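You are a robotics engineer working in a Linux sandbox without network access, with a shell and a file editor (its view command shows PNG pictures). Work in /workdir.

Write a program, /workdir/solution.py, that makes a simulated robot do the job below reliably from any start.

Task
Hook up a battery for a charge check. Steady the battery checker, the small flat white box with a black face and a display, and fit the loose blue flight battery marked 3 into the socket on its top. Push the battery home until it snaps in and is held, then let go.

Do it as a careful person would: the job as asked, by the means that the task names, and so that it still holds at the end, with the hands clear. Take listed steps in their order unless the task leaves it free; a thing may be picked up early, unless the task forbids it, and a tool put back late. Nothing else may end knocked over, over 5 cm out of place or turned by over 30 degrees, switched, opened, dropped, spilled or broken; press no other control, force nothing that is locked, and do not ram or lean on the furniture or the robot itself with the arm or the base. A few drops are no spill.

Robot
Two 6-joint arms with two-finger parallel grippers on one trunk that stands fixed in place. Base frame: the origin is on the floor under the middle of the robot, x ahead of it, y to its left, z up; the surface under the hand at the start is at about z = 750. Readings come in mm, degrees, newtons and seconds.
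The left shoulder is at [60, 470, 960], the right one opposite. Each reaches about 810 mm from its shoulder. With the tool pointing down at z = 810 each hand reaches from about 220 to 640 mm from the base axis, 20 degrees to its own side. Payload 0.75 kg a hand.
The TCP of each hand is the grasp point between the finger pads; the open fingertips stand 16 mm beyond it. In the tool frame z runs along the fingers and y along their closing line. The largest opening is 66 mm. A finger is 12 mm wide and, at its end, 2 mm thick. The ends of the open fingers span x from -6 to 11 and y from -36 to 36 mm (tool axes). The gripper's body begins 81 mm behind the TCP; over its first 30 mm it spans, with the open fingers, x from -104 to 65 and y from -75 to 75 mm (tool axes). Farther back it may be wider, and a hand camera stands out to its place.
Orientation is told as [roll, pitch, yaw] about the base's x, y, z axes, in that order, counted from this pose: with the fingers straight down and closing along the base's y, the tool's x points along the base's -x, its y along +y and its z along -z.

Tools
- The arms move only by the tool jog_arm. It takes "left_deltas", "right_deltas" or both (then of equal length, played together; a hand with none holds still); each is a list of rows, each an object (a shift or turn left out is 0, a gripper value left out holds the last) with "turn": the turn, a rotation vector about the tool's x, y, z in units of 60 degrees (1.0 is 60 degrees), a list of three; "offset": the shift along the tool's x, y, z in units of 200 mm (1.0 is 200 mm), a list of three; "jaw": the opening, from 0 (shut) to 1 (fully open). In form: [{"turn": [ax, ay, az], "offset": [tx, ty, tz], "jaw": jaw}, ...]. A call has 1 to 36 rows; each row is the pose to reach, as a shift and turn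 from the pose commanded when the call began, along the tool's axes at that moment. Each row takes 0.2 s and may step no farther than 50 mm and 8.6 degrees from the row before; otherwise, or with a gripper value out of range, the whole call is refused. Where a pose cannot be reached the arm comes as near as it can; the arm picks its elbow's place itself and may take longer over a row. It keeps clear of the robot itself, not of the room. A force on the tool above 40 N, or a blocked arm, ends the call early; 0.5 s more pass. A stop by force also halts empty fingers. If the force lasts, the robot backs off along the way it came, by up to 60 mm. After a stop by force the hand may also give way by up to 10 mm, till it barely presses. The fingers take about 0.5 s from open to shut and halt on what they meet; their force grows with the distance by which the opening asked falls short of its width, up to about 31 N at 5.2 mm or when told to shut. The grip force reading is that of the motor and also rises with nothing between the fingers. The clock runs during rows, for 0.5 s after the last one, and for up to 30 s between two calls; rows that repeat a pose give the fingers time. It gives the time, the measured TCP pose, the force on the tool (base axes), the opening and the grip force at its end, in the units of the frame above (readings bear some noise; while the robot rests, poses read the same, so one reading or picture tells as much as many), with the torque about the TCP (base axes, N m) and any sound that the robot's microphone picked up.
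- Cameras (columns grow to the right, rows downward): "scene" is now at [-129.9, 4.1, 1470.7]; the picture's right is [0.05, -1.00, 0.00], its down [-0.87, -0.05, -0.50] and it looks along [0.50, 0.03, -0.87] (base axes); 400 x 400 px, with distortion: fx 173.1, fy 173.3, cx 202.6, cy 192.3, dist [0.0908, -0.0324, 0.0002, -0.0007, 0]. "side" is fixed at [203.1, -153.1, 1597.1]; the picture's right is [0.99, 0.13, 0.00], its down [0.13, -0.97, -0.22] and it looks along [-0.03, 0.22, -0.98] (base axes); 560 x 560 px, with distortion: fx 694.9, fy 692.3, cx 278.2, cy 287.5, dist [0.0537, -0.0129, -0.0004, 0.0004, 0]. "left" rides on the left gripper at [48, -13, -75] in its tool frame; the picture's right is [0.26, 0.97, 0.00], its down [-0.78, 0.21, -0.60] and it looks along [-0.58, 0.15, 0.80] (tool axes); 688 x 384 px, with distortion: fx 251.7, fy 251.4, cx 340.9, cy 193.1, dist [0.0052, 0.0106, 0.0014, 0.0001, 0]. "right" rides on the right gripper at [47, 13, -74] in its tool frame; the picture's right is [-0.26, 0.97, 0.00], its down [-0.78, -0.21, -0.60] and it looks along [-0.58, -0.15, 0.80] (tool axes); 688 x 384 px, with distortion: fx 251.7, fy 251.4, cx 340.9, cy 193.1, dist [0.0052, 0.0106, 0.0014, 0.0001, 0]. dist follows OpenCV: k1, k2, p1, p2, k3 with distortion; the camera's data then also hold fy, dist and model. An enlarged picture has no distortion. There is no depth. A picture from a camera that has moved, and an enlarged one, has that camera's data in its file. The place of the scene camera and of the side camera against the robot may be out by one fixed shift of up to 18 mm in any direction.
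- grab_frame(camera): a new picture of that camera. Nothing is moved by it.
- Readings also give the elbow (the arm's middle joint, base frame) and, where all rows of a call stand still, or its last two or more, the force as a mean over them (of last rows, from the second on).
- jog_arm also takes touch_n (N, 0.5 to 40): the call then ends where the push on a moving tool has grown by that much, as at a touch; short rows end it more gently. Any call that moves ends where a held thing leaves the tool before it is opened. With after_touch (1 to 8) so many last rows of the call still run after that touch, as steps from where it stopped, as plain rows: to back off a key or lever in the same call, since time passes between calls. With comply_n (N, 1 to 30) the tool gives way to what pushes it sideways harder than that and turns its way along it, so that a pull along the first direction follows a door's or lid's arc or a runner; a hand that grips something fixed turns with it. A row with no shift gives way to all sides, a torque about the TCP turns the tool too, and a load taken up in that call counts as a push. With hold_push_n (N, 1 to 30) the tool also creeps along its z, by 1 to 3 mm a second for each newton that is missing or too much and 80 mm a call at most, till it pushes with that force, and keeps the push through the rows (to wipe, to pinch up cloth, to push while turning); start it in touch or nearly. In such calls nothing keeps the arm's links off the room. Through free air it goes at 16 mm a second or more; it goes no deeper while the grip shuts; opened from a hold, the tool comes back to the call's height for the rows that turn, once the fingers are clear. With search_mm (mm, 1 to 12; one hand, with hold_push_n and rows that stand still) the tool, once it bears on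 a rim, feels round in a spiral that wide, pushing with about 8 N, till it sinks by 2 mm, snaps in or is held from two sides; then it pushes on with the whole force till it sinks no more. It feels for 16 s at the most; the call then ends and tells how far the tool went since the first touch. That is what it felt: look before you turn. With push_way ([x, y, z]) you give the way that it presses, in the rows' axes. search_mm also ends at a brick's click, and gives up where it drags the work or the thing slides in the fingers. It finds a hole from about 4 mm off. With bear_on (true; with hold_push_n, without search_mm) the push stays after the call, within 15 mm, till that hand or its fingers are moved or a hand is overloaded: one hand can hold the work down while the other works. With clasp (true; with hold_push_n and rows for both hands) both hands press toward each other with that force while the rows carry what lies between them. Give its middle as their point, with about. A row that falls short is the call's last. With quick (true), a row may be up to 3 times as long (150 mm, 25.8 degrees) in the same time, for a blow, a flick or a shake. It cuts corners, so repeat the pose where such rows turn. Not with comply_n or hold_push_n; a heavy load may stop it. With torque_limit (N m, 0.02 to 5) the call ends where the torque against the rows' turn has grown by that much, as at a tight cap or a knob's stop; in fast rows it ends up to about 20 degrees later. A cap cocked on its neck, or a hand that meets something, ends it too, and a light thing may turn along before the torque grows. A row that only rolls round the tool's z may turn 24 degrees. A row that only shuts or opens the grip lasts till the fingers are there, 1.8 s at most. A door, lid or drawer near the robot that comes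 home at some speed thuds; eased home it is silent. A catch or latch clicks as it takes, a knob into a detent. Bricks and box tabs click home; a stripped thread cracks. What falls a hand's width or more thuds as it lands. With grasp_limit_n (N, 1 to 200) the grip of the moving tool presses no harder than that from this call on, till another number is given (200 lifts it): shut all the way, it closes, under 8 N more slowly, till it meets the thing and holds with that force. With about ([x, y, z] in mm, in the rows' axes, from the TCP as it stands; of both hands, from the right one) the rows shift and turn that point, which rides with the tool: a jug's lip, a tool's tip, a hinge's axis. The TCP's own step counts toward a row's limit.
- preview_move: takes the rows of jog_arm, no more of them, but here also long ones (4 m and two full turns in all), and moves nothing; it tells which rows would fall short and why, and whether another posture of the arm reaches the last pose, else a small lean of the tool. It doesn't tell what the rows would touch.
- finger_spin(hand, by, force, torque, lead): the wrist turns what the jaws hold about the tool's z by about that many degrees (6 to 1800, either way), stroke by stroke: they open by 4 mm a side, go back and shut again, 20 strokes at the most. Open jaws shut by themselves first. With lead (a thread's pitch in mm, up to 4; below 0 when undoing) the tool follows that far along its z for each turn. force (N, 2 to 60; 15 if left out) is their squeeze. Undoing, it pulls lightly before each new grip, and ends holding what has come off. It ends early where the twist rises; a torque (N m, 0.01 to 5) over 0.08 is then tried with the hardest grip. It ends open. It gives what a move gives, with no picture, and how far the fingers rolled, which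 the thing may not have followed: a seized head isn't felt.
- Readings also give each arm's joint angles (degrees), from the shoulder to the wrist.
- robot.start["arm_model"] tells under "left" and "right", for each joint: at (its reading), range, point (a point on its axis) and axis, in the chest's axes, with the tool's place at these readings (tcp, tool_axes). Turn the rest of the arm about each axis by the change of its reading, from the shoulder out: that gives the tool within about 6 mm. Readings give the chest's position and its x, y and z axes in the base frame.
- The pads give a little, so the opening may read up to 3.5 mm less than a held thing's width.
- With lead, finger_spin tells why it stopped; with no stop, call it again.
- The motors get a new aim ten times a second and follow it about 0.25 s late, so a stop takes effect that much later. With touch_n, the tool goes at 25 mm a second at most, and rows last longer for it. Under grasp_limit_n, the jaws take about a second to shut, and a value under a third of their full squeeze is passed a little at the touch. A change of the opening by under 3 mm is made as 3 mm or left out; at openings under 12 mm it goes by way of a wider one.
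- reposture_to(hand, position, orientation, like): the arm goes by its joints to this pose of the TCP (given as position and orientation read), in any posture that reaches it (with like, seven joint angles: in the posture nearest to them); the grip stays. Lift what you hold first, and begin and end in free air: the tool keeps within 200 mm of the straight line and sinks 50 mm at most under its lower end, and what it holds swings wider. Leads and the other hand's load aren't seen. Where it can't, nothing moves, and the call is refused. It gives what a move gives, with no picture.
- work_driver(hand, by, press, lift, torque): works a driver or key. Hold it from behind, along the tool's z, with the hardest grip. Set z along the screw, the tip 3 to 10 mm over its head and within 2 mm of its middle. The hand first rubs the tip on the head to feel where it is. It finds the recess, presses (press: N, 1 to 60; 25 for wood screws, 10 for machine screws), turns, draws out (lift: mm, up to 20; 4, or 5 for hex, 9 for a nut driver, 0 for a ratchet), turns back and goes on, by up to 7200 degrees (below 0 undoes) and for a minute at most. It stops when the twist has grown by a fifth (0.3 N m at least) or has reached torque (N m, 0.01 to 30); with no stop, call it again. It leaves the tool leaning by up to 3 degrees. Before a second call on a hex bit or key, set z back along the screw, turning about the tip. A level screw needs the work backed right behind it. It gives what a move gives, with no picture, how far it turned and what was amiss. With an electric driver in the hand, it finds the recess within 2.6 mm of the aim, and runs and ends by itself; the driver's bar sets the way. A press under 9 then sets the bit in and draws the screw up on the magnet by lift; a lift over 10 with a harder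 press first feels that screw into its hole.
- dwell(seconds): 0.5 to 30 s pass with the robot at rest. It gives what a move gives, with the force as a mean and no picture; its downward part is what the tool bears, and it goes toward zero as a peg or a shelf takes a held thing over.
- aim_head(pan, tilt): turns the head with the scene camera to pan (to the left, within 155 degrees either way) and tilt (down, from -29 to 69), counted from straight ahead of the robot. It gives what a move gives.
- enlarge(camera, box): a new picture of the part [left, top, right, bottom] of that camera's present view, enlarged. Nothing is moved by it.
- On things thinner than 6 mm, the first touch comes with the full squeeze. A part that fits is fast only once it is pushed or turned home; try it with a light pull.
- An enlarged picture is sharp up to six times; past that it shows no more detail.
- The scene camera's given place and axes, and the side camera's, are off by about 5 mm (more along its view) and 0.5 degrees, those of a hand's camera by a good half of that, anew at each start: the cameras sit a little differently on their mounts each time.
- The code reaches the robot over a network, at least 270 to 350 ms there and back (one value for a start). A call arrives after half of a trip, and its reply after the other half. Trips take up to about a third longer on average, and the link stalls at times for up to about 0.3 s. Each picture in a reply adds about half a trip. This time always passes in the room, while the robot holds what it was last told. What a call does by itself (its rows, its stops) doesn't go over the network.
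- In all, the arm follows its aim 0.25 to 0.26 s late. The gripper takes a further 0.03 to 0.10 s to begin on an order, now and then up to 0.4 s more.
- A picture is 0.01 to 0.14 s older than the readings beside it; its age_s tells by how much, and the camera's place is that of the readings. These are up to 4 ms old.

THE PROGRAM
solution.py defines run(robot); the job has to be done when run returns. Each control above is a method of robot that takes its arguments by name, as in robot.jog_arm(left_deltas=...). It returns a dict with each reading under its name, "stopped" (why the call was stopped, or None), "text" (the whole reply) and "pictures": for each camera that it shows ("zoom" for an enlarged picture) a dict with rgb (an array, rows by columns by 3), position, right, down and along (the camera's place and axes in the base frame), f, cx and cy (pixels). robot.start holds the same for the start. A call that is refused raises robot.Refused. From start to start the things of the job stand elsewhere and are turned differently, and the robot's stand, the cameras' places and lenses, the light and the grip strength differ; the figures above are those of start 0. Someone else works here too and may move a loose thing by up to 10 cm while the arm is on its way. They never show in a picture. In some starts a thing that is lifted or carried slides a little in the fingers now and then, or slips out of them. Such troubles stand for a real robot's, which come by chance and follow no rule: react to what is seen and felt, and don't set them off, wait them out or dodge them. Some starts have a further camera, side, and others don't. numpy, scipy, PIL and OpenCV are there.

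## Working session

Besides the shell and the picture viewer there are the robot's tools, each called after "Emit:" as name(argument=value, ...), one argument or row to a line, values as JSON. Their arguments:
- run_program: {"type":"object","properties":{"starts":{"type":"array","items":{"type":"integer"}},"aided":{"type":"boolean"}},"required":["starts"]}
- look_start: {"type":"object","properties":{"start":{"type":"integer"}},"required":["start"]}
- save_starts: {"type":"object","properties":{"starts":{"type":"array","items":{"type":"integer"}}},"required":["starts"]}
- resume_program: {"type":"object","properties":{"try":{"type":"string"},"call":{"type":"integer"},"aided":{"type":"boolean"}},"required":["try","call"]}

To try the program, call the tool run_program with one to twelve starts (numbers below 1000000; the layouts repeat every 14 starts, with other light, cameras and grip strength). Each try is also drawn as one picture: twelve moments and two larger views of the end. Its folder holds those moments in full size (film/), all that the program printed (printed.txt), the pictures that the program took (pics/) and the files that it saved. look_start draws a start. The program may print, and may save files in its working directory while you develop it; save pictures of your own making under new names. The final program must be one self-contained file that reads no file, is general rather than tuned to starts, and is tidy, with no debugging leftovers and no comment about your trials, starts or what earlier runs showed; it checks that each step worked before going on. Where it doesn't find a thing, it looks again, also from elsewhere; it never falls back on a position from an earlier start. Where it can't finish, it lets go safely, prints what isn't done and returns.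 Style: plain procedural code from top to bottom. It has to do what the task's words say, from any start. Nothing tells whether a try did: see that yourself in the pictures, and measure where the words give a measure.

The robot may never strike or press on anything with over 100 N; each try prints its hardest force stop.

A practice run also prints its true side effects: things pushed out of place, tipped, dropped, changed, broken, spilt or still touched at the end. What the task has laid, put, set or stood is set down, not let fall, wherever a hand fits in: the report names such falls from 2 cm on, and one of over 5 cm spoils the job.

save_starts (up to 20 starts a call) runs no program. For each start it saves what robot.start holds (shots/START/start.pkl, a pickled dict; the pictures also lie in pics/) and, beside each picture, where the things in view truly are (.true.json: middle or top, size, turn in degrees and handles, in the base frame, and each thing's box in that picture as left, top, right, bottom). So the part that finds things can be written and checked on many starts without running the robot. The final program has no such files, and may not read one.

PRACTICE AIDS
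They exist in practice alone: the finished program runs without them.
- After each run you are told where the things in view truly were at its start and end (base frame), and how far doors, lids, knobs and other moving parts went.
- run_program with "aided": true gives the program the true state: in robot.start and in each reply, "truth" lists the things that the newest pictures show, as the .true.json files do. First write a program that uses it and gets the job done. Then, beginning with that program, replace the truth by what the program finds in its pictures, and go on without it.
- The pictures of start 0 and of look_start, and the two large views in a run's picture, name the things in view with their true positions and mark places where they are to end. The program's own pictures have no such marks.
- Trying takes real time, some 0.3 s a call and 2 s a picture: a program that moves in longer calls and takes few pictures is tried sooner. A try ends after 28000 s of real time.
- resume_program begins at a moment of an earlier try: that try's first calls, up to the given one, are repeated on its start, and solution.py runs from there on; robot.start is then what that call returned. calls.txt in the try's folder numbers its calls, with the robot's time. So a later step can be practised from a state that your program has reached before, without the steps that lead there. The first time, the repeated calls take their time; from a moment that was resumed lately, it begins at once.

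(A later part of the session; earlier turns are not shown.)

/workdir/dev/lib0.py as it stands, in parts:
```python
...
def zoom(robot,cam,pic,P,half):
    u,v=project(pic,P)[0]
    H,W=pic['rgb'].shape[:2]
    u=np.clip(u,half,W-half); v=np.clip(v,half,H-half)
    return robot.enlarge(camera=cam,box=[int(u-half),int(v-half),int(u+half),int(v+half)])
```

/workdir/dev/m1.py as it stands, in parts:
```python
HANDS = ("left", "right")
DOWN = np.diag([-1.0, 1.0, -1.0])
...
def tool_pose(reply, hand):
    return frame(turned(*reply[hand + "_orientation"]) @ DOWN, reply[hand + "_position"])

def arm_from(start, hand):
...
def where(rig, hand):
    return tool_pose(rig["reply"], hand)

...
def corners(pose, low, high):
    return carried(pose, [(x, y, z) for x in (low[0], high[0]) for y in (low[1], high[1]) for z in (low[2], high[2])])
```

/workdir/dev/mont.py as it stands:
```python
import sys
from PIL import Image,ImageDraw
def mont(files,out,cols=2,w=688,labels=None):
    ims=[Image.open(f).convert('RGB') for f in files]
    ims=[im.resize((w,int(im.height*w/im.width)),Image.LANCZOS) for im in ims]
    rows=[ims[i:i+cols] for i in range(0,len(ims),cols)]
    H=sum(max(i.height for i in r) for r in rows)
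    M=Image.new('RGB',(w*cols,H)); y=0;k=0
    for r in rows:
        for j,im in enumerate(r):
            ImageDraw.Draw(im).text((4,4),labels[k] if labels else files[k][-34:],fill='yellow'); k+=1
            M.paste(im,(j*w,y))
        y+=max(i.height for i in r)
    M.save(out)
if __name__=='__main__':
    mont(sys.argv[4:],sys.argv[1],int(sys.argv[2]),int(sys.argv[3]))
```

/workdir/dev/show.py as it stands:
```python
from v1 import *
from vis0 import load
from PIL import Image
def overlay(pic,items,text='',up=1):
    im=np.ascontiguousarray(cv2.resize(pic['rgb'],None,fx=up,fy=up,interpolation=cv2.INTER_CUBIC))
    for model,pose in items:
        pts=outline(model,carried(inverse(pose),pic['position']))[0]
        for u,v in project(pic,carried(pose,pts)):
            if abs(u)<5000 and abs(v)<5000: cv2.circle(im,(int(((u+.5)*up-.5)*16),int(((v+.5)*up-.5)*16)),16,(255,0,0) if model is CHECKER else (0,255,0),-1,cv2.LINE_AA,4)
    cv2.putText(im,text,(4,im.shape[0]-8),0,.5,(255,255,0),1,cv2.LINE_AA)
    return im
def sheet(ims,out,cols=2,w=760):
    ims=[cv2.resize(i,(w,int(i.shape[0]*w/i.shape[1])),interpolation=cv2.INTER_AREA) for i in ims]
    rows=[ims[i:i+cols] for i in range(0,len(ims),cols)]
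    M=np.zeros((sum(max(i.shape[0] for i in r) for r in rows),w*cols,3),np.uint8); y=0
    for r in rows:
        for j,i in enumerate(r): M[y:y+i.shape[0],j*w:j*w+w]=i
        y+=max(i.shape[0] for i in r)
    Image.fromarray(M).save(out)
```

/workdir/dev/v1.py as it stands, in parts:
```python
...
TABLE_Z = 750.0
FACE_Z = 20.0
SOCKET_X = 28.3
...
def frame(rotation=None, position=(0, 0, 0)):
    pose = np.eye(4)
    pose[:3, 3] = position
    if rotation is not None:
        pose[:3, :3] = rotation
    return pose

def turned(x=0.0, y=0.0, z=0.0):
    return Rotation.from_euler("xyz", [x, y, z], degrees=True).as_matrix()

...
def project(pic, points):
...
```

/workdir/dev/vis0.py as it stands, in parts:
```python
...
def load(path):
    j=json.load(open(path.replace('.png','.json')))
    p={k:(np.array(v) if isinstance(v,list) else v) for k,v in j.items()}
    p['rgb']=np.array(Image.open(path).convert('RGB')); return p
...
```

```bash
cd /workdir; grep -v "^left\|^right\|^chest" runs/005_start6/printed.txt | cut -c1-175 | head -100; P=runs/005_start6/pics; python3 dev/mont.py dev/a.png 5 360 $(ls $P/*zoom.png)
```

```text
0 0
   settle [-0.2  1.  -1.6] [ 0.1 -0.2  0. ] want [ 0.12  0.57 -0.01  0.2  -0.47  0.13] got [ 0.25  0.75  0.02  0.05 -0.86  0.33] lead [ 0.05  0.58 -0.03  0.35 -0.09  0.02]
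   settle [ 0.3 -0.1 -1.7] [-0.1  0.1  0. ] want [-0.13 -0.18 -0.03  0.15  0.38 -0.21] got [-0.19  0.07 -0.1   0.2   0.34 -0.29] lead [-0.09 -0.77  0.07  0.3   0.22 -0.12]
   settle [ 0.5 -0.4 -1.6] [-0.2  0.1  0. ] want [ 0.06 -0.24  0.07 -0.05  0.04  0.08] got [-0.02  0.01 -0.05 -0.05  0.12  0.01] lead [ 0.15 -1.05  0.37 -0.06  0.1   0.14]
   settle [-0.2 -0.8 -2.9] [-0.3 -0.2 -0. ] want [ 0.08 -0.26  0.12  0.   -0.08  0.07] got [ 0.19 -0.02  0.32 -0.35 -0.34  0.36] lead [ 0.04 -1.29  0.17  0.3   0.16 -0.14]
   settle [-1.1 -1.2 -2.3] [-0.4  0.1  0. ] want [-0.11 -0.24 -0.2   0.36  0.26 -0.28] got [-0.02 -0.05 -0.04  0.26  0.31 -0.14] lead [-0.19 -1.47 -0.37  0.4   0.17 -0.3 ]
   settle [ 0.   0.2 -0.2] [-0.1 -0.1 -0. ] want [-0.09 -0.18 -0.17  0.1  -0.05 -0.14] got [-0.02 -0.11 -0.26 -0.05  0.01 -0.  ] lead [-0.26 -1.55 -0.28  0.55 -0.   -0.44]
50 0
   settle [ 0.4 -0.4  1.1] [-0.   0.   0.1] want [-0.23 -1.44  0.47  0.64 -0.31 -0.75] got [-0.33 -1.6   0.47  0.8  -0.18 -1.1 ] lead [-0.13 -1.28  0.46  0.47 -0.43 -0.41]
   settle [ 1.5 -1.1  0.5] [ 0.  -0.4  0.1] want [ 0.1   0.16 -0.   -0.17 -0.13  0.34] got [-0.02 -0.01  0.25 -0.78 -0.43  0.58] lead [ 0.14  0.44  0.21  0.58 -0.14 -0.35]
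   settle [-0.2 -0.8  0.2] [-0.3 -0.   0. ] want [ 0.12  0.17 -0.26  0.61  0.3  -0.24] got [ 0.15  0.12 -0.28  0.45  0.62 -0.18] lead [ 0.11  0.67 -0.17  0.73 -0.19 -0.41]
   settle [-1.3  0.2 -0.5] [-0.1  0.3 -0.1] want [-0.03  0.05  0.02  0.15 -0.32 -0.06] got [ 0.05  0.14 -0.1   0.58 -0.05 -0.17] lead [ 0.07  0.58 -0.06  0.31 -0.47 -0.3 ]
   settle [ 0.5  0.2 -0.1] [ 0.1  0.1 -0. ] want [-0.08 -0.09  0.12 -0.43 -0.27  0.11] got [-0.21 -0.04  0.05 -0.03 -0.33 -0.26] lead [ 0.04 -0.95  0.35 -0.1  -0.41  0.14]
   settle [ 0.8 -1.7 -1. ] [-0.1 -0.3 -0.1] want [ 0.13 -0.06  0.07 -0.4   0.06  0.38] got [ 0.08 -0.09  0.41 -1.09 -0.23  0.95] lead [ 0.14 -1.17  0.03  0.58  0.17 -0.43]
100 0
   settle [-0.2 -0.2 -0.8] [0.  0.  0.3] want [-0.05  0.79 -0.4   0.08  0.17 -0.59] got [-0.04  0.83 -0.29  0.08  0.02 -0.88] lead [-0.06  0.75 -0.51  0.36  0.32 -0.3 ]
   settle [ 0.   0.1 -0.7] [0.  0.  0.3] want [-0.01 -0.04 -0.11  0.    0.15  0.29] got [-0.    0.05 -0.11  0.    0.06 -0.  ] lead [-0.05  0.7  -0.5   0.36  0.4  -0.  ]
   settle [0.3 0.2 1.6] [-0.1  0.1  0.1] want [-0.01 -0.09  0.    0.    0.08  0.29] got [-0.03 -0.1  -0.32  0.02  0.57  0.16] lead [-0.02 -0.86 -0.18  0.34 -0.08  0.13]
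   settle [0.8 1.4 1.7] [ 0.1 -0.1  0.1] want [ 0.03  0.01  0.33 -0.02 -0.48  0.14] got [ 0.03  0.04 -0.1  -0.03 -0.22  0.05] lead [-0.05 -0.9   0.52  0.37 -0.53  0.22]
   settle [ 0.2  0.3 -0.3] [ 0.1 -0.1 -0. ] want [-0.   -0.03  0.43  0.02 -0.26  0.09] got [-0.   -0.02  0.47 -0.   -0.45  0.1 ] lead [-0.05 -0.88  0.47  0.37 -0.33  0.21]
150 0
   settle [0.2 0.9 0.3] [0.1 0.  0.1] want [-0.13  0.75 -0.34  0.26  0.15 -0.16] got [-0.13  0.83 -0.54  0.37  0.21 -0.27] lead [-0.13  0.67 -0.24  0.28  0.09 -0.17]
   settle [0.9 0.8 0.5] [ 0.2 -0.  -0.1] want [-0.   -0.08  0.2  -0.11 -0.06  0.11] got [-0.08 -0.04  0.03  0.03 -0.09  0.01] lead [-0.06 -0.73  0.4   0.14 -0.25  0.15]
   settle [0.9 0.7 0.5] [ 0.1  0.  -0.2] want [ 0.08 -0.04  0.17 -0.14  0.03  0.1 ] got [-0.    0.01 -0.03 -0.02  0.06  0.2 ] lead [ 0.15 -1.02  0.6   0.02 -0.31  0.06]
   settle [-0.4 -1.  -1.4] [-0.2 -0.1 -0.1] want [ 0.08 -0.06  0.2  -0.12 -0.03 -0.09] got [ 0.14 -0.09  0.52 -0.31 -0.3   0.07] lead [ 0.09 -0.99  0.28  0.21 -0.01 -0.33]
   settle [-0.5 -0.7 -1.1] [-0.1 -0.  -0.1] want [-0.06  0.03 -0.32  0.19  0.27 -0.17] got [-0.01  0.02 -0.08  0.1   0.08 -0.04] lead [-0.1  -1.01 -0.45  0.41  0.2  -0.46]
   settle [0.5 0.5 0.2] [ 0.1 -0.2 -0.1] want [-0.05  0.01 -0.25  0.09  0.19 -0.12] got [-0.02 -0.03 -0.24  0.03 -0.01 -0.07] lead [-0.12 -0.98 -0.46  0.47  0.4  -0.51]
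-50 0
   settle [-0.2 -1.  -3.2] [-0.5 -0.   0.2] want [-0.06 -0.43  0.12  0.36 -0.02  0.09] got [ 0.01 -0.05  0.07  0.02  0.04  0.2 ] lead [-0.16 -1.29  0.32  0.71 -0.06 -0.01]
   settle [-0.4  0.4 -1.5] [ 0.1  0.3 -0.4] want [-0.08 -0.38  0.05  0.34 -0.06 -0.1 ] got [-0.14 -0.18  0.04  0.75 -0.19 -0.04] lead [-0.1  -1.49  0.32  0.3  -0.18 -0.25]
   settle [-0.3 -0.3 -0.7] [-0.1  0.3 -0.1] want [ 0.07 -0.21  0.   -0.41  0.13 -0.07] got [ 0.01 -0.07 -0.08 -0.21  0.32 -0.05] lead [ 0.12 -1.63  0.4   0.1  -0.21 -0.27]
   settle [-0.  -0.1  1.3] [ 0.2 -0.2 -0.1] want [ 0.06 -0.14  0.08 -0.2  -0.19 -0.02] got [ 0.1  -0.44  0.34 -0.29 -0.45  0.08] lead [ 0.08 -1.33  0.14  0.19  0.01 -0.35]
   settle [-0.3  0.3  1.6] [ 0.3 -0.2  0.2] want [-0.04  0.3  -0.25  0.09  0.25 -0.1 ] got [ 0.02 -0.04  0.01  0.1  -0.05 -0.32] lead [ 0.05  0.62 -0.56  0.29  0.31 -0.12]
   settle [-0.1  0.9  1.7] [0.1 0.1 0.1] want [-0.06  0.34 -0.27 -0.01  0.31  0.23] got [-0.03  0.29 -0.56  0.07  0.62  0.17] lead [-0.09  0.71 -0.27  0.22 -0.    0.05]
-100 0
   settle [-0.7  0.7  0.3] [-0.1 -0.2 -0.2] want [ 0.13  0.7  -0.43  0.05  0.37  0.33] got [ 0.26  0.83 -0.73 -0.03  0.62  0.72] lead [-0.01  0.57 -0.14  0.33  0.13 -0.06]
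   settle [-0.8  0.9  0.8] [ 0.   0.1 -0.1] want [-0.13 -0.13  0.29  0.08 -0.25 -0.39] got [-0.07 -0.04 -0.05  0.23  0.04 -0.25] lead [-0.14 -1.03  0.48  0.18 -0.34 -0.28]
   settle [-0.3  0.7  0.3] [0.1 0.2 0.2] want [-0.06 -0.09  0.34 -0.15 -0.29 -0.14] got [-0.05 -0.05  0.17 -0.03 -0.23 -0.41] lead [-0.15 -1.3   0.64  0.06 -0.39 -0.  ]
   settle [ 0.3 -0.6 -1.7] [-0.   0.   0.3] want [-0.01 -0.04  0.17 -0.12 -0.05  0.28] got [-0.03 -0.03  0.49 -0.23 -0.41  0.  ] lead [-0.12 -1.33  0.32  0.16 -0.04  0.28]
   settle [ 0.5 -0.5 -1.4] [-0.  -0.1  0.1] want [ 0.02 -0.01 -0.32  0.11  0.36  0.28] got [-0.    0.01 -0.09 -0.03  0.06  0.18] lead [-0.11 -1.34 -0.34  0.36  0.33  0.38]
   settle [ 0.1 -0.   0.2] [ 0.   0.1 -0. ] want [ 0.03 -0.02 -0.24  0.14  0.29  0.1 ] got [-0.02 -0.   -0.32  0.22  0.38  0.05] lead [-0.09 -1.34 -0.26  0.28  0.25  0.42]
[1, 0, 0]
   settle [0.4 0.4 2.1] [ 0.2 -0.1 -0.2] want [-0.04  0.09 -0.13 -0.11  0.01 -0.05] got [-0.08 -0.12 -0.19 -0.1   0.08  0.09] lead [-0.06  0.44 -0.2   0.18  0.17 -0.12]
   settle [-0.2 -1.  -1.8] [-0.4  0.2 -0.1] want [ 0.03  0.21  0.06 -0.01 -0.06 -0.14] got [-0.01  0.5  -0.04  0.01  0.17 -0.06] lead [-0.05  0.3   0.37  0.18 -0.3  -0.2 ]
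   settle [ 0.1 -0.6 -2.4] [-0.3  0.1  0.1] want [ 0.04 -0.28  0.1  -0.02 -0.23 -0.07] got [ 0.01  0.07 -0.03 -0.04 -0.15 -0.18] lead [ 0.05 -1.35  0.51  0.22 -0.39 -0.09]
   settle [-0.1 -0.7 -3.9] [-0.2  0.1  0.1] want [ 0.04 -0.35  0.13  0.02 -0.09  0.11] got [ 0.01 -0.02  0.31  0.03 -0.39  0.03] lead [ 0.04 -1.68  0.34  0.19 -0.09  0.23]
   settle [0.3 0.3 0. ] [-0.1  0.  -0.2] want [ 0.03 -0.34 -0.17 -0.    0.3   0.08] got [-0.   -0.12 -0.56  0.03  0.59  0.22] lead [ 0.05 -1.89  0.28  0.16 -0.17  0.09]
   settle [0.5 0.5 0.5] [-0.  -0.1 -0.2] want [ 0.03 -0.21  0.39 -0.03 -0.29 -0.14] got [ 0.02 -0.08  0.04 -0.07 -0.08  0.01] lead [ 0.03 -2.02  0.69  0.23 -0.38 -0.21]
   settle [0.5 0.5 0.9] [ 0.2 -0.   0.2] want [ 0.02 -0.13  0.35  0.04 -0.21 -0.15] got [-0.01 -0.22  0.3   0.01 -0.28 -0.37] lead [ 0.03 -1.93  0.74  0.22 -0.31  0.02]
   settle [-0.7 -1.9 -0.9] [-0.3  0.1 -0. ] want [0.02 0.09 0.05 0.02 0.07 0.22] got [-0.01 -0.05  0.58  0.03 -0.    0.23] lead [ 0.04  0.1   0.21  0.18 -0.01  0.11]
[0, 1, 0]
   settle [ 0.1 -0.7  0.6] [ 0.   0.  -0.1] want [ 0.08  0.37 -0.98  0.    0.29  0.02] got [ 0.02  0.19 -0.74  0.02  0.24  0.06] lead [ 0.1   0.55 -0.13  0.16  0.04  0.05]
   settle [ 0.4 -0.   0.2] [ 0.   0.  -0.1] want [ 0.06  0.19 -0.24 -0.01  0.05 -0.05] got [ 0.    0.23 -0.36  0.    0.13 -0.01] lead [ 0.15  0.51 -0.02  0.16 -0.04 -0.05]
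   settle [ 0.5  0.3 -0.5] [ 0.1 -0.  -0.1] want [ 0.05 -0.04  0.12 -0.02 -0.08 -0.04] got [-0.    0.04  0.03  0.02 -0.17  0.  ] lead [ 0.21  0.46  0.37  0.14 -0.12 -0.05]
   settle [-0.9 -0.3 -0.2] [-0.2  0.   0.1] want [ 0.06 -0.08  0.09 -0.04  0.09 -0.04] got [ 0.15 -0.06  0.13 -0.09  0.22 -0.04] lead [ 0.11 -1.39  0.33  0.23 -0.17 -0.05]
   settle [-0.4  0.1  0. ] [-0.  -0.1  0.1] want [-0.1  -0.02 -0.04  0.05 -0.13  0.  ] got [-0.01 -0.07  0.05 -0.05 -0.2  -0.02] lead [-0.14 -1.32 -0.05  0.35 -0.1  -0.04]
[-1, 0, 0]
   settle [0.1 0.5 0.4] [0.1 0.1 0.1] want [ 0.01 -0.06  0.12  0.13 -0.02  0.11] got [-0.01 -0.04 -0.03  0.21  0.02 -0.01] lead [-0.12 -1.75  0.41  0.27 -0.12  0.21]
   settle [0.3 0.4 0.7] [ 0.1  0.1 -0. ] want [ 0.02 -0.02  0.15 -0.08 -0.05  0.12] got [-0.03 -0.02 -0.03  0.02  0.05  0.06] lead [-0.09 -1.73  0.59  0.1  -0.22  0.28]
   settle [ 0.9 -0.   0.6] [-0.  -0.1  0. ] want [ 0.06 -0.01  0.18 -0.1  -0.09  0.07] got [ 0.    0.02 -0.   -0.22  0.03 -0.  ] lead [ 0.1  -1.75  0.77  0.21 -0.34  0.35]
   settle [-0.7 -1.5 -1.4] [-0.3 -0.   0. ] want [ 0.05 -0.03  0.18  0.11 -0.12  0.07] got [ 0.11 -0.09  0.65 -0.04 -0.26  0.15] lead [ 0.04 -1.66  0.3   0.41 -0.2   0.26]
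   settle [-0.7 -0.9 -1. ] [-0.1  0.  -0.1] want [-0.06  0.06 -0.47  0.15  0.14 -0.08] got [-0.04 -0.04 -0.05  0.17 -0.07  0.06] lead [-0.09  0.18 -0.39  0.39  0.08 -0.11]
   settle [-0.1  0.5  0.2] [ 0.2 -0.1 -0.1] want [-0.02  0.1  -0.42 -0.02  0.21 -0.14] got [ 0.01 -0.   -0.31 -0.02 -0.   -0.02] lead [-0.1   0.54 -0.5   0.41  0.3  -0.23]
   settle [-0.2  1.   1. ] [ 0.3  0.1 -0.1] want [-0.03  0.1  -0.11  0.    0.22 -0.13] got [-0.07  0.01 -0.21  0.26  0.16 -0.17] lead [-0.03  0.63 -0.4   0.15  0.35 -0.19]
   settle [ 0.  -1.  -0.3] [-0.2  0.1  0.1] want [ 0.04  0.09  0.1  -0.26  0.06  0.04] got [-0.02  0.08  0.22 -0.26  0.15 -0.09] lead [-0.01  0.64  0.05  0.16  0.26  0.26]
[0, 0, -2]
   settle [-0.4 -1.7 -1.5] [-0.5  0.3  0. ] want [ 0.05  0.17 -0.03  0.01 -0.34  0.16] got [-0.    0.34  0.05  0.02 -0.07  0.04] lead [ 0.1   0.46  0.    0.13 -0.36  0.38]
   settle [1.  1.9 0. ] [ 0.2 -0.3 -0.2] want [ 0.05 -0.18 -0.08 -0.02 -0.27  0.12] got [ 0.08  0.06 -0.61 -0.12 -0.31  0.4 ] lead [ 0.07 -1.6   0.24  0.26 -0.31  0.1 ]
   settle [-0.2  0.8  1.1] [ 0.2 -0.1  0. ] want [-0.03 -0.24  0.53  0.11  0.04 -0.28] got [ 0.04 -0.36  0.5   0.08 -0.02 -0.23] lead [ 0.03 -1.66  0.27  0.35  0.18 -0.13]
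   settle [-0.7 -0.   1. ] [-0.  0.  0.] want [-0.07  0.12  0.03  0.03  0.06 -0.05] got [-0.01 -0.03  0.12  0.04  0.13  0.  ] lead [-0.13  0.2   0.15  0.31  0.15 -0.18]
   settle [-0.6  0.2  0.7] [ 0.1 -0.   0. ] want [-0.06  0.15 -0.09 -0.02 -0.06 -0.05] got [-0.01 -0.01  0.05  0.02 -0.14 -0.  ] lead [-0.18  0.58 -0.12  0.28 -0.1  -0.23]
   settle [0.3 0.2 0.2] [-0.  -0.1  0. ] want [-0.05  0.16 -0.15 -0.04  0.08 -0.05] got [-0.04  0.2  -0.27 -0.14  0.14 -0.05] lead [-0.19  0.54  0.    0.29  0.07 -0.23]
   settle [1.2 0.6 0.7] [ 0.2 -0.   0. ] want [-0.01 -0.04  0.12  0.09 -0.06  0.  ] got [-0.12 -0.01 -0.14  0.11 -0.04 -0.12] lead [-0.07 -1.31  0.44  0.32 -0.13 -0.11]
   settle [1.2 0.6 0.7] [ 0.3 -0.1  0. ] want [ 0.11 -0.04  0.26 -0.02 -0.02  0.12] got [-0.01 -0.09  0.15  0.02 -0.16 -0.  ] lead [ 0.15 -1.22  0.55  0.29  0.02  0.22]
[0, -2, 0]
   settle [-0.5 -0.6 -1.4] [-0.4  0.3  0. ] want [ 0.03 -0.4   1.   -0.07 -0.3   0.08] got [ 0.02 -0.08  0.75 -0.01  0.06 -0.01] lead [ 0.12 -1.94  0.8   0.2  -0.48  0.31]
   settle [-0.4 -0.3 -0.7] [0.1 0.1 0.1] want [ 0.01 -0.32  0.24 -0.06 -0.35  0.09] got [-0.01 -0.44  0.6   0.03 -0.67  0.01] lead [ 0.13 -1.82  0.44  0.11 -0.16  0.39]
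   settle [-0.6 -0.6 -0.1] [-0.1 -0.1 -0.3] want [ 0.01  0.12 -0.36 -0.09  0.31  0.08] got [ 0.05  0.02 -0.12 -0.1   0.28  0.41] lead [ 0.09  0.15 -0.15  0.12  0.1   0.06]
   settle [-0.5 -0.5  0. ] [ 0.   0.  -0.1] want [-0.03  0.1  -0.24  0.01  0.04 -0.32] got [-0.02 -0.06  0.06  0.05 -0.1  -0.21] lead [ 0.11  0.6  -0.45  0.07  0.19 -0.21]
   settle [0.3 0.9 0.6] [ 0.2 -0.1 -0.1] want [-0.01  0.15 -0.3  -0.04  0.14 -0.12] got [ 0.    0.15 -0.47 -0.05  0.09 -0.03] lead [ 0.11  0.6  -0.28  0.12  0.24 -0.3 ]
   settle [-0.9 -1.5 -1.6] [-0.5  0.3  0.2] want [-0.01  0.    0.17  0.01  0.04 -0.09] got [ 0.01  0.16  0.29 -0.02  0.27 -0.32] lead [ 0.09  0.44  0.24  0.14  0.01 -0.06]
   settle [ 0.  -0.3 -0.9] [-0.2  0.   0.3] want [-0.03 -0.16 -0.13  0.03 -0.22  0.23] got [ 0.01 -0.   -0.21 -0.11 -0.13 -0.01] lead [ 0.08 -1.5  -0.03  0.25 -0.22  0.31]
   settle [-0.2  0.6  0. ] [ 0.3 -0.1 -0.1] want [-0.04 -0.16  0.08  0.14 -0.09  0.24] got [ 0.   -0.32  0.33  0.16 -0.48  0.38] lead [ 0.08 -1.56  0.03  0.29  0.16  0.17]
[0, 0, 1]
   settle [-0.5  0.3 -0.4] [ 0.2 -0.  -0.1] want [-0.04  0.08 -0.29 -0.02  0.51 -0.15] got [-0.01 -0.04 -0.03  0.07  0.18 -0.01] lead [ 0.09  0.26 -0.34  0.22  0.49 -0.19]
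   settle [-0.6 -0.1  1.4] [-0.1  0.  -0.1] want [-0.03  0.12 -0.26 -0.09  0.33 -0.13] got [ 0.02  0.02 -0.33 -0.07  0.6  -0.01] lead [ 0.07  0.6  -0.27  0.2   0.22 -0.31]
   settle [0.  0.3 0.1] [ 0.1 -0.   0. ] want [-0.04  0.1   0.07 -0.02 -0.27 -0.12] got [-0.04  0.07  0.07  0.   -0.35 -0.12] lead [-0.06  0.63  0.07  0.2   0.13 -0.31]
[3, 3, 0]
   settle [-0.4 -0.8 -0.5] [-0.1  0.2 -0.1] want [-0.15  1.05 -1.99 -0.08  1.03 -0.23] got [-0.21  1.   -1.77  0.07  1.   -0.26] lead [-0.03  0.68 -0.37  0.05  0.26 -0.27]
   settle [ 0.5 -0.6  0. ] [-0.3  0.1  0.2] want [ 0.06  0.05 -0.22 -0.15  0.03  0.04] got [ 0.    0.25 -0.54 -0.22  0.44 -0.22] lead [ 0.1   0.48 -0.05  0.12 -0.18 -0.05]
   settle [ 0.1  0.4 -0.3] [ 0.   0.2 -0.1] want [ 0.06 -0.2   0.32  0.07 -0.41  0.26] got [-0.   -0.02  0.03  0.24 -0.25  0.2 ] lead [ 0.17 -1.41  0.41  0.09 -0.34  0.16]
   settle [ 0.   0.4 -1.5] [ 0.1  0.2 -0.1] want [ 0.06 -0.18  0.29 -0.17 -0.16  0.06] got [ 0.   -0.01  0.23  0.03 -0.32  0.02] lead [ 0.23 -1.77  0.47 -0.1  -0.18  0.21]
   settle [ 0.3 -0.2 -0.5] [-0.1 -0.2  0.1] want [ 0.06 -0.17  0.06 -0.2   0.16  0.04] got [ 0.1  -0.1   0.04 -0.41  0.16  0.07] lead [ 0.19 -1.84  0.49  0.1   0.18  0.18]
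   settle [-1.  -0.2 -0.1] [-0.2 -0.2  0.1] want [-0.04 -0.07  0.02  0.21  0.01 -0.03] got [ 0.13 -0.09  0.11  0.02  0.08  0.12] lead [ 0.06 -1.83  0.38  0.35  0.09  0.05]
   settle [-0.9  1.7  2.5] [ 0.2 -0.   0.1] want [-0.17  0.01 -0.09  0.19 -0.08 -0.15] got [-0.02 -0.07 -0.48  0.25  0.2  -0.15] lead [-0.18 -1.76  0.35  0.29 -0.4  -0.2 ]
   settle [1.4 1.4 0.7] [ 0.4 -0.4  0.2] want [-0.15  0.08  0.39 -0.07 -0.28 -0.01] got [-0.15 -0.02  0.33 -0.26 -0.69 -0.12] lead [-0.17  0.18  0.4   0.35  0.01 -0.07]
time: 164.4
head pan, tilt: [1.3, 50.1]
[296.4, -203.5, 914.6] [-1.9, 1.5, 0.1]
[299.3, -200.3, 899.4] [-0.3, 0.1, 0.1]
```

View /workdir/dev/a.png

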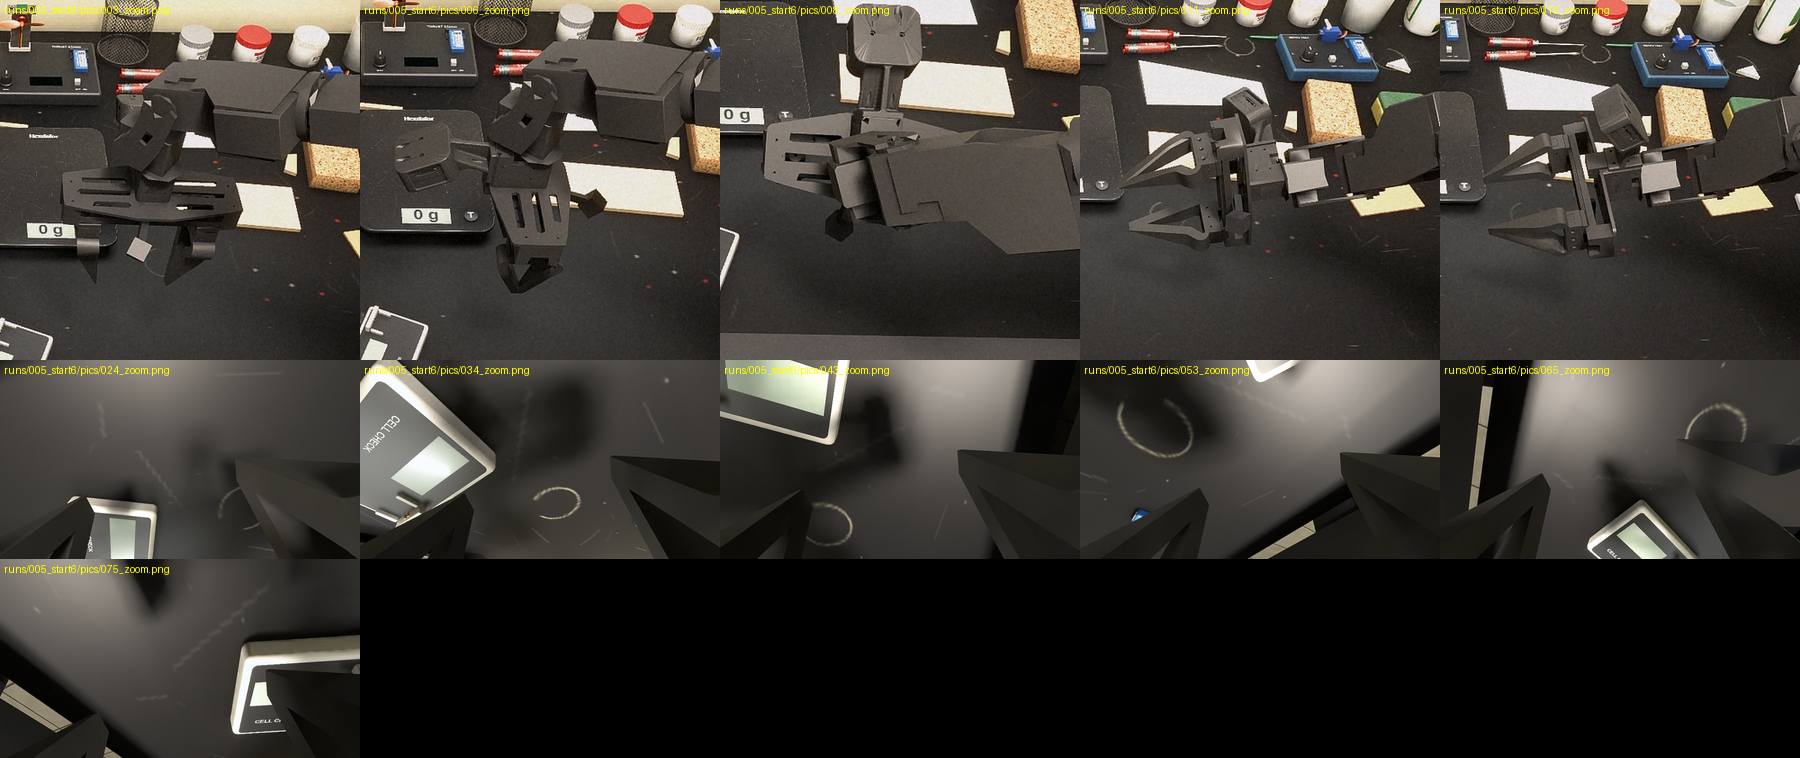

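```bash
cd /workdir; cat > dev/t2.py <<'EOF'
import sys,pickle; sys.path.insert(0,'dev')
from show import *
exec(open('dev/m1.py').read())
L=pickle.load(open('runs/005_start6/log.pkl','rb'))
E=[r for n,kw,r,m in L if n=='enlarge'][:5]
arm=arm_from(L[0][2],'right')
boxes=[((-36,-75,-108),(36,75,-81)),((-104,-24,-150),(-36,24,-90)),((36,0,-100),(65,28,-72)),((-32,-32,-232),(32,32,-108)),((-6,33,-10),(6,38,16)),((-6,-38,-10),(6,-33,16)),((-20,33,-81),(20,62,-45)),((-20,-62,-81),(20,-33,-45))]
ims=[]
import glob
F=sorted(glob.glob('runs/005_start6/pics/*zoom.png'))
prev=None;k=0
for n,kw,r,m in L:
    if n!='enlarge': prev=r; continue
    if k in (0,1,3,4):
        p=load(F[k]); T=tool_pose(prev,'right')
        im=np.ascontiguousarray(cv2.resize((255*(p['rgb']/255.)**.7).astype(np.uint8),None,fx=2,fy=2,interpolation=cv2.INTER_CUBIC))
        for lo,hi in boxes:
            uv=(project(p,corners(T,lo,hi))*2).astype(int)
            for a in range(8):
                for b in (1,2,4):
                    if not a&b: cv2.line(im,tuple(uv[a].tolist()),tuple(uv[a|b].tolist()),(0,255,0),1)
        ims.append(im)
    k+=1
sheet(ims,'dev/a.png',2,640)
EOF
python3 dev/t2.py
```

```text
(no output)
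```

View /workdir/dev/a.png

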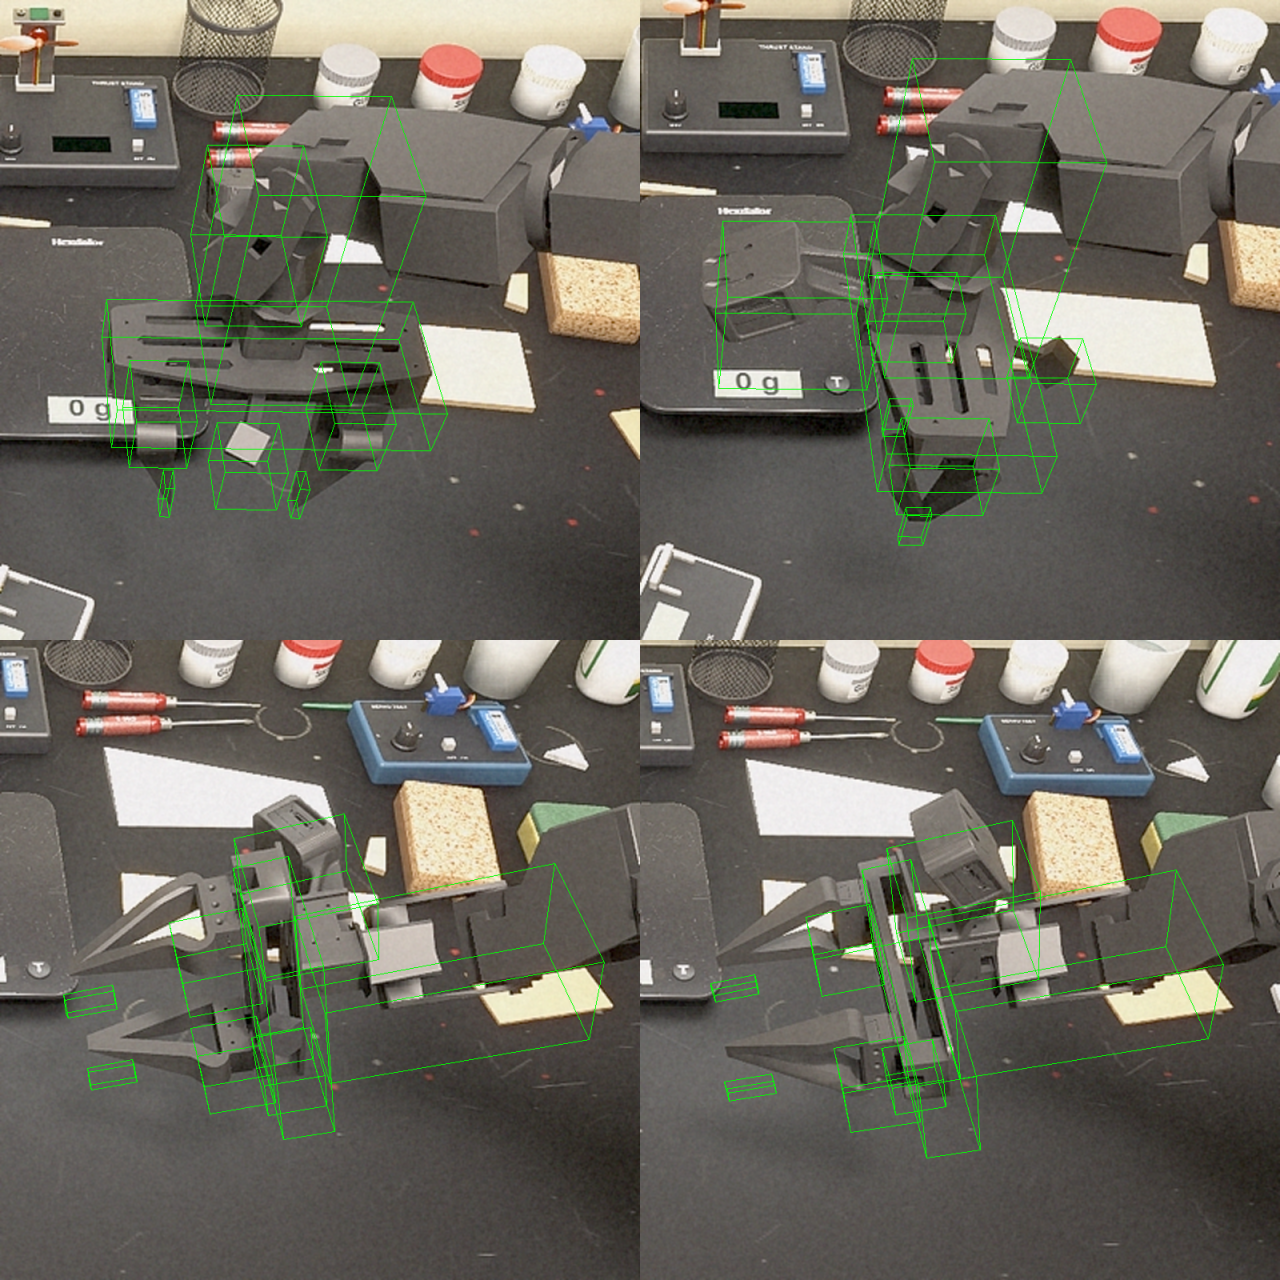

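```bash
cd /workdir; cat > dev/t3.py <<'EOF'
import sys; sys.path.insert(0,'dev')
from show import *
def ray(p,u,v):
    K=np.array([[p['f'],0,p['cx']],[0,p['fy'],p['cy']],[0,0,1]])
    x,y=cv2.undistortPoints(np.array([[[u,v]]],float),K,p['dist'])[0,0]
    return p['along']+x*p['right']+y*p['down']
for s,cam,uv in ((0,'side',(317,0)),(0,'side',(243,555)),(0,'scene',(200,203)),(1,'side',(370,0)),(1,'side',(208,555)),(2,'side',(318,555)),(3,'side',(0,425)),(3,'side',(555,312)),(5,'side',(0,215)),(5,'side',(470,555)),(6,'side',(0,355)),(6,'side',(555,326)),(7,'side',(178,555)),(7,'side',(555,235))):
    p=load(f'shots/{s}/pics/000_{cam}.png'); d=ray(p,*uv)
    print(s,cam,p['position'],[np.round((p['position']+d*(z-p['position'][2])/d[2])[0]) for z in (750,790,810,833,860)])
EOF
python3 dev/t3.py
```

```text
0 side [ 203.1 -153.1 1597.1] [np.float64(176.0), np.float64(177.0), np.float64(178.0), np.float64(179.0), np.float64(180.0)]
0 side [ 203.1 -153.1 1597.1] [np.float64(179.0), np.float64(181.0), np.float64(181.0), np.float64(182.0), np.float64(183.0)]
0 scene [-129.9    4.1 1470.7] [np.float64(225.0), np.float64(205.0), np.float64(195.0), np.float64(184.0), np.float64(171.0)]
1 side [  91.5  346.  1569.5] [np.float64(166.0), np.float64(162.0), np.float64(160.0), np.float64(158.0), np.float64(156.0)]
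1 side [  91.5  346.  1569.5] [np.float64(185.0), np.float64(181.0), np.float64(178.0), np.float64(176.0), np.float64(173.0)]
2 side [ 128.  -216.8 1545.1] [np.float64(183.0), np.float64(180.0), np.float64(179.0), np.float64(177.0), np.float64(175.0)]
3 side [  66.9  100.  1573.6] [np.float64(192.0), np.float64(186.0), np.float64(183.0), np.float64(180.0), np.float64(176.0)]
3 side [  66.9  100.  1573.6] [np.float64(191.0), np.float64(185.0), np.float64(182.0), np.float64(179.0), np.float64(174.0)]
5 side [  84.  -133.6 1578. ] [np.float64(194.0), np.float64(189.0), np.float64(186.0), np.float64(183.0), np.float64(180.0)]
5 side [  84.  -133.6 1578. ] [np.float64(193.0), np.float64(188.0), np.float64(185.0), np.float64(182.0), np.float64(178.0)]
6 side [  73.1   63.4 1575.7] [np.float64(196.0), np.float64(190.0), np.float64(187.0), np.float64(184.0), np.float64(180.0)]
6 side [  73.1   63.4 1575.7] [np.float64(195.0), np.float64(189.0), np.float64(186.0), np.float64(183.0), np.float64(179.0)]
7 side [  63.6  268.3 1567.1] [np.float64(193.0), np.float64(187.0), np.float64(183.0), np.float64(180.0), np.float64(175.0)]
7 side [  63.6  268.3 1567.1] [np.float64(187.0), np.float64(181.0), np.float64(178.0), np.float64(175.0), np.float64(171.0)]
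```

```bash
cd /workdir; cat > dev/p1.py <<'EOF'

DECK_EDGE, DECK_TOP = 180.0, 835.0
TIP = 16.0

def hand_balls(opening):
    """Balls (x, y, z, radius in the tool frame) that cover a hand; the first six are the fingers' ends."""
    balls = [(0, side * (opening / 2 + y), z, r) for y, z, r in
             ((1, 11, 6), (3, 0, 8), (7, -15, 11), (13, -35, 17), (15, -60, 20)) for side in (-1, 1)]
    balls += [(x, y, -96, 22) for x in (-14, 14) for y in (-55, -28, 0, 28, 55)]
    balls += [(50, 0, -84, 22), (-55, 0, -112, 22), (-80, 0, -122, 32), (0, 0, -125, 36), (0, 0, -160, 36)]
    return np.array(balls, float)

def posture(arm, poses, opening):
    """For many tool poses: the balls that cover hand and forearm, their radii, and the room left in the joints."""
    shoulder = arm["points"][1]
    upper, fore = (np.linalg.norm(arm["points"][a] - arm["points"][b]) for a, b in ((2, 1), (4, 2)))
    wrist = poses[:, :3, 3] - poses[:, :3, 2] * np.linalg.norm(arm["tool"][:3, 3] - arm["points"][4])
    span = np.linalg.norm(wrist - shoulder, axis=1, keepdims=True)
    out = (wrist - shoulder) / span
    up = np.array([0, 0, 1.0]) - out * out[:, 2:]
    along = np.minimum((span ** 2 + upper ** 2 - fore ** 2) / (2 * span), upper)
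    elbow = shoulder + out * along + up / np.linalg.norm(up, axis=1, keepdims=True) * np.sqrt(upper ** 2 - along ** 2)
    forearm = (wrist - elbow) / np.linalg.norm(wrist - elbow, axis=1, keepdims=True)
    bend = np.degrees(np.arccos((forearm * poses[:, :3, 2]).sum(1).clip(-1, 1)))
    hinge = np.cross(forearm, poses[:, :3, 2])
    roll = np.degrees(np.arctan2((hinge * poses[:, :3, 0]).sum(1), (hinge * poses[:, :3, 1]).sum(1)))
    room = np.minimum.reduce([upper + fore - 8 - span[:, 0], 3 * (bend - 18), 3 * (120 - bend), 3 * (167 - np.abs(roll))])
    balls = hand_balls(opening)
    centres = balls[:, :3] @ poses[:, :3, :3].transpose(0, 2, 1) + poses[:, None, :3, 3]
    centres = np.concatenate([centres] + [(wrist - d * forearm)[:, None] for d in (0, 50, 100, 150)], 1)
    return centres, np.r_[balls[:, 3], 40, 44, 48, 48], room

def room_around(centres, radii):
    """Clearance of each posture from the robot's deck and, but for the fingers, from the bench and its clutter."""
    x, z = centres[..., 0], centres[..., 2]
    deck = np.hypot(np.maximum(x - DECK_EDGE, 0), np.maximum(z - DECK_TOP, 0)) - radii
    bench = z - radii - TABLE_Z - 10 - np.interp(x + radii, (400, 460), (0, 30))
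    return np.minimum(deck.min(1), bench[:, 10:].min(1))

def room_between(a, a_radii, b, b_radii):
    distance = np.linalg.norm(a[None, :, None] - b[:, None], axis=-1) - a_radii[:, None] - b_radii
    return distance.min((1, 2))

def grip_pose(flip, lean):
    """The tool's pose on the battery: fingers across it behind its middle, tips level with its underside."""
    axes = turned(x=lean) @ turned(z=90 * flip) @ DOWN
    return frame(axes, np.array([0, -7.0, 6 * abs(np.sin(np.radians(lean)))]) - TIP * axes[:, 2])

def pinch_pose(flip, lean):
    axes = turned(y=lean) @ turned(z=90 + 90 * flip) @ DOWN
    return frame(axes, np.array([SOCKET_X, 3.0, FACE_Z + 3]) - TIP * axes[:, 2])

def steady_poses():
    poses = []
    for x, y in ((-34, -20), (-34, 22), (-34, 0)):
        for way in range(60, 301, 20):
            for lean in (25, 35, 45, 55):
                for roll in range(0, 360, 45):
                    axes = turned(z=way) @ turned(y=lean) @ turned(z=roll) @ DOWN
                    poses.append(frame(axes, np.array([x, y, FACE_Z + 2]) - TIP * axes[:, 2]))
    return np.array(poses)
EOF
cat > dev/t4.py <<'EOF'
import sys,pickle,time; sys.path.insert(0,'dev')
from show import *
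exec(open('dev/m1.py').read()); exec(open('dev/p1.py').read())
st=pickle.load(open('shots/0/start.pkl','rb')); arms={h:arm_from(st,h) for h in HANDS}
Ls=[(250,-112,119),(314,24,177),(292,-45,5),(284,-10,76),(276,-23,129),(277,-29,-74),(285,-45,-21),(380,-37,178),(264,-70,50),(367,-2,56),(349,19,-152),(370,-35,158),(299,-69,161),(272,-91,132),(285,-176,118),(343,-120,-23)]
SP=steady_poses(); meta=[(xy,w,l,r) for xy in ((-34,-20),(-34,22),(-34,0)) for w in range(60,301,20) for l in (25,35,45,55) for r in range(0,360,45)]
for x,y,yaw in Ls:
    C=frame(turned(z=yaw),[x,y,750]); out=''
    for fit,hold in (HANDS,HANDS[::-1]):
        sc,sr,sroom=posture(arms[hold],C@SP,0); sa=room_around(sc,sr); ok=np.where((sroom>0)&(sa>0))[0]
        for mode in ('push','pinch'):
            best=(-99,)
            if len(ok):
              pin=np.full(len(ok),99.)
              if mode=='pinch':
                pin-=999
                for flip in (1,-1):
                  for lean in (-15,0,15,30):
                    c,r,room=posture(arms[fit],(C@pinch_pose(flip,lean))[None],62)
                    if room[0]>0: pin=np.maximum(pin,np.minimum(room_around(c,r)[0],room_between(c[0],r,sc[ok],sr)))
              for flip in (1,-1):
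                for lean in (-30,-15,0,15,30):
                    P=np.array([C@frame(None,[SOCKET_X,yy,FACE_Z])@grip_pose(flip,lean) for yy in (0,-18)])
                    c,r,room=posture(arms[fit],P,20)
                    if room.min()<0: continue
                    d=np.minimum.reduce([room_between(c[k],r,sc[ok],sr) for k in (0,1)]+[sa[ok]+10,pin,np.full(len(ok),room_around(c,r).min())])
                    k=d.argmax()
                    if d[k]>best[0]: best=(round(d[k]),flip,lean,meta[ok[k]][1:])
            out+=f' | {fit[0]} {mode} {best}'
    print(x,y,yaw,out)
EOF
time python3 dev/t4.py
```

```text
250 -112 119  | l push (35, -1, 30, (180, 45, 180)) | l pinch (-2, -1, 30, (140, 55, 45)) | r push (1, 1, -15, (300, 55, 180)) | r pinch (-10, 1, -15, (300, 55, 180))
314 24 177  | l push (39, -1, 30, (80, 45, 90)) | l pinch (23, 1, 30, (120, 45, 180)) | r push (32, 1, -30, (260, 45, 180)) | r pinch (21, 1, -30, (240, 45, 180))
292 -45 5  | l push (24, -1, -30, (280, 55, 225)) | l pinch (15, -1, -30, (280, 55, 90)) | r push (32, -1, 30, (80, 45, 225)) | r pinch (16, -1, 30, (120, 25, 45))
284 -10 76  | l push (24, -1, 15, (180, 55, 135)) | l pinch (24, -1, 15, (180, 55, 135)) | r push (14, -1, 30, (140, 25, 180)) | r pinch (-9, -1, 30, (140, 25, 315))
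276 -23 129  | l push (45, 1, 30, (140, 45, 135)) | l pinch (24, -1, 30, (160, 55, 135)) | r push (14, 1, -15, (260, 45, 180)) | r pinch (10, 1, -15, (260, 45, 180))
277 -29 -74  | l push (8, -1, 15, (60, 55, 180)) | l pinch (-8, -1, -15, (220, 35, 180)) | r push (26, 1, 0, (140, 45, 135)) | r pinch (26, 1, 0, (140, 45, 135))
285 -45 -21  | l push (14, 1, -30, (300, 55, 180)) | l pinch (-9, -1, -30, (300, 55, 135)) | r push (33, -1, 15, (100, 45, 180)) | r pinch (31, -1, 15, (100, 45, 0))
380 -37 178  | l push (38, 1, 30, (100, 35, 45)) | l pinch (34, -1, 30, (120, 35, 45)) | r push (22, 1, -30, (260, 35, 180)) | r pinch (21, -1, -30, (240, 35, 315))
264 -70 50  | l push (24, -1, 0, (220, 55, 135)) | l pinch (24, -1, 0, (220, 55, 135)) | r push (10, 1, 30, (60, 25, 45)) | r pinch (-9, 1, 30, (80, 25, 45))
367 -2 56  | l push (35, 1, -30, (220, 45, 180)) | l pinch (35, 1, -30, (220, 45, 180)) | r push (36, -1, 15, (140, 45, 135)) | r pinch (26, 1, 15, (160, 45, 135))
349 19 -152  | l push (17, 1, 15, (100, 35, 0)) | l pinch (17, 1, 15, (100, 35, 0)) | r push (35, 1, -30, (240, 45, 180)) | r pinch (35, 1, -30, (240, 45, 180))
370 -35 158  | l push (41, 1, 30, (120, 35, 45)) | l pinch (41, 1, 30, (120, 35, 45)) | r push (14, -1, -15, (260, 45, 315)) | r pinch (14, -1, -15, (260, 45, 315))
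299 -69 161  | l push (48, -1, 30, (120, 35, 225)) | l pinch (28, -1, 30, (140, 45, 180)) | r push (18, -1, -15, (240, 45, 315)) | r pinch (18, -1, -15, (240, 45, 315))
272 -91 132  | l push (45, 1, 30, (140, 45, 135)) | l pinch (19, -1, 30, (140, 55, 225)) | r push (13, 1, -15, (280, 55, 180)) | r pinch (6, 1, -15, (280, 55, 180))
285 -176 118  | l push (-99,) | l pinch (-99,) | r push (-99,) | r pinch (-99,)
343 -120 -23  | l push (-99,) | l pinch (-99,) | r push (35, -1, 15, (100, 45, 180)) | r pinch (31, 1, 15, (100, 45, 0))
real	0m9.878s
user	0m9.176s
sys	0m0.896s
```

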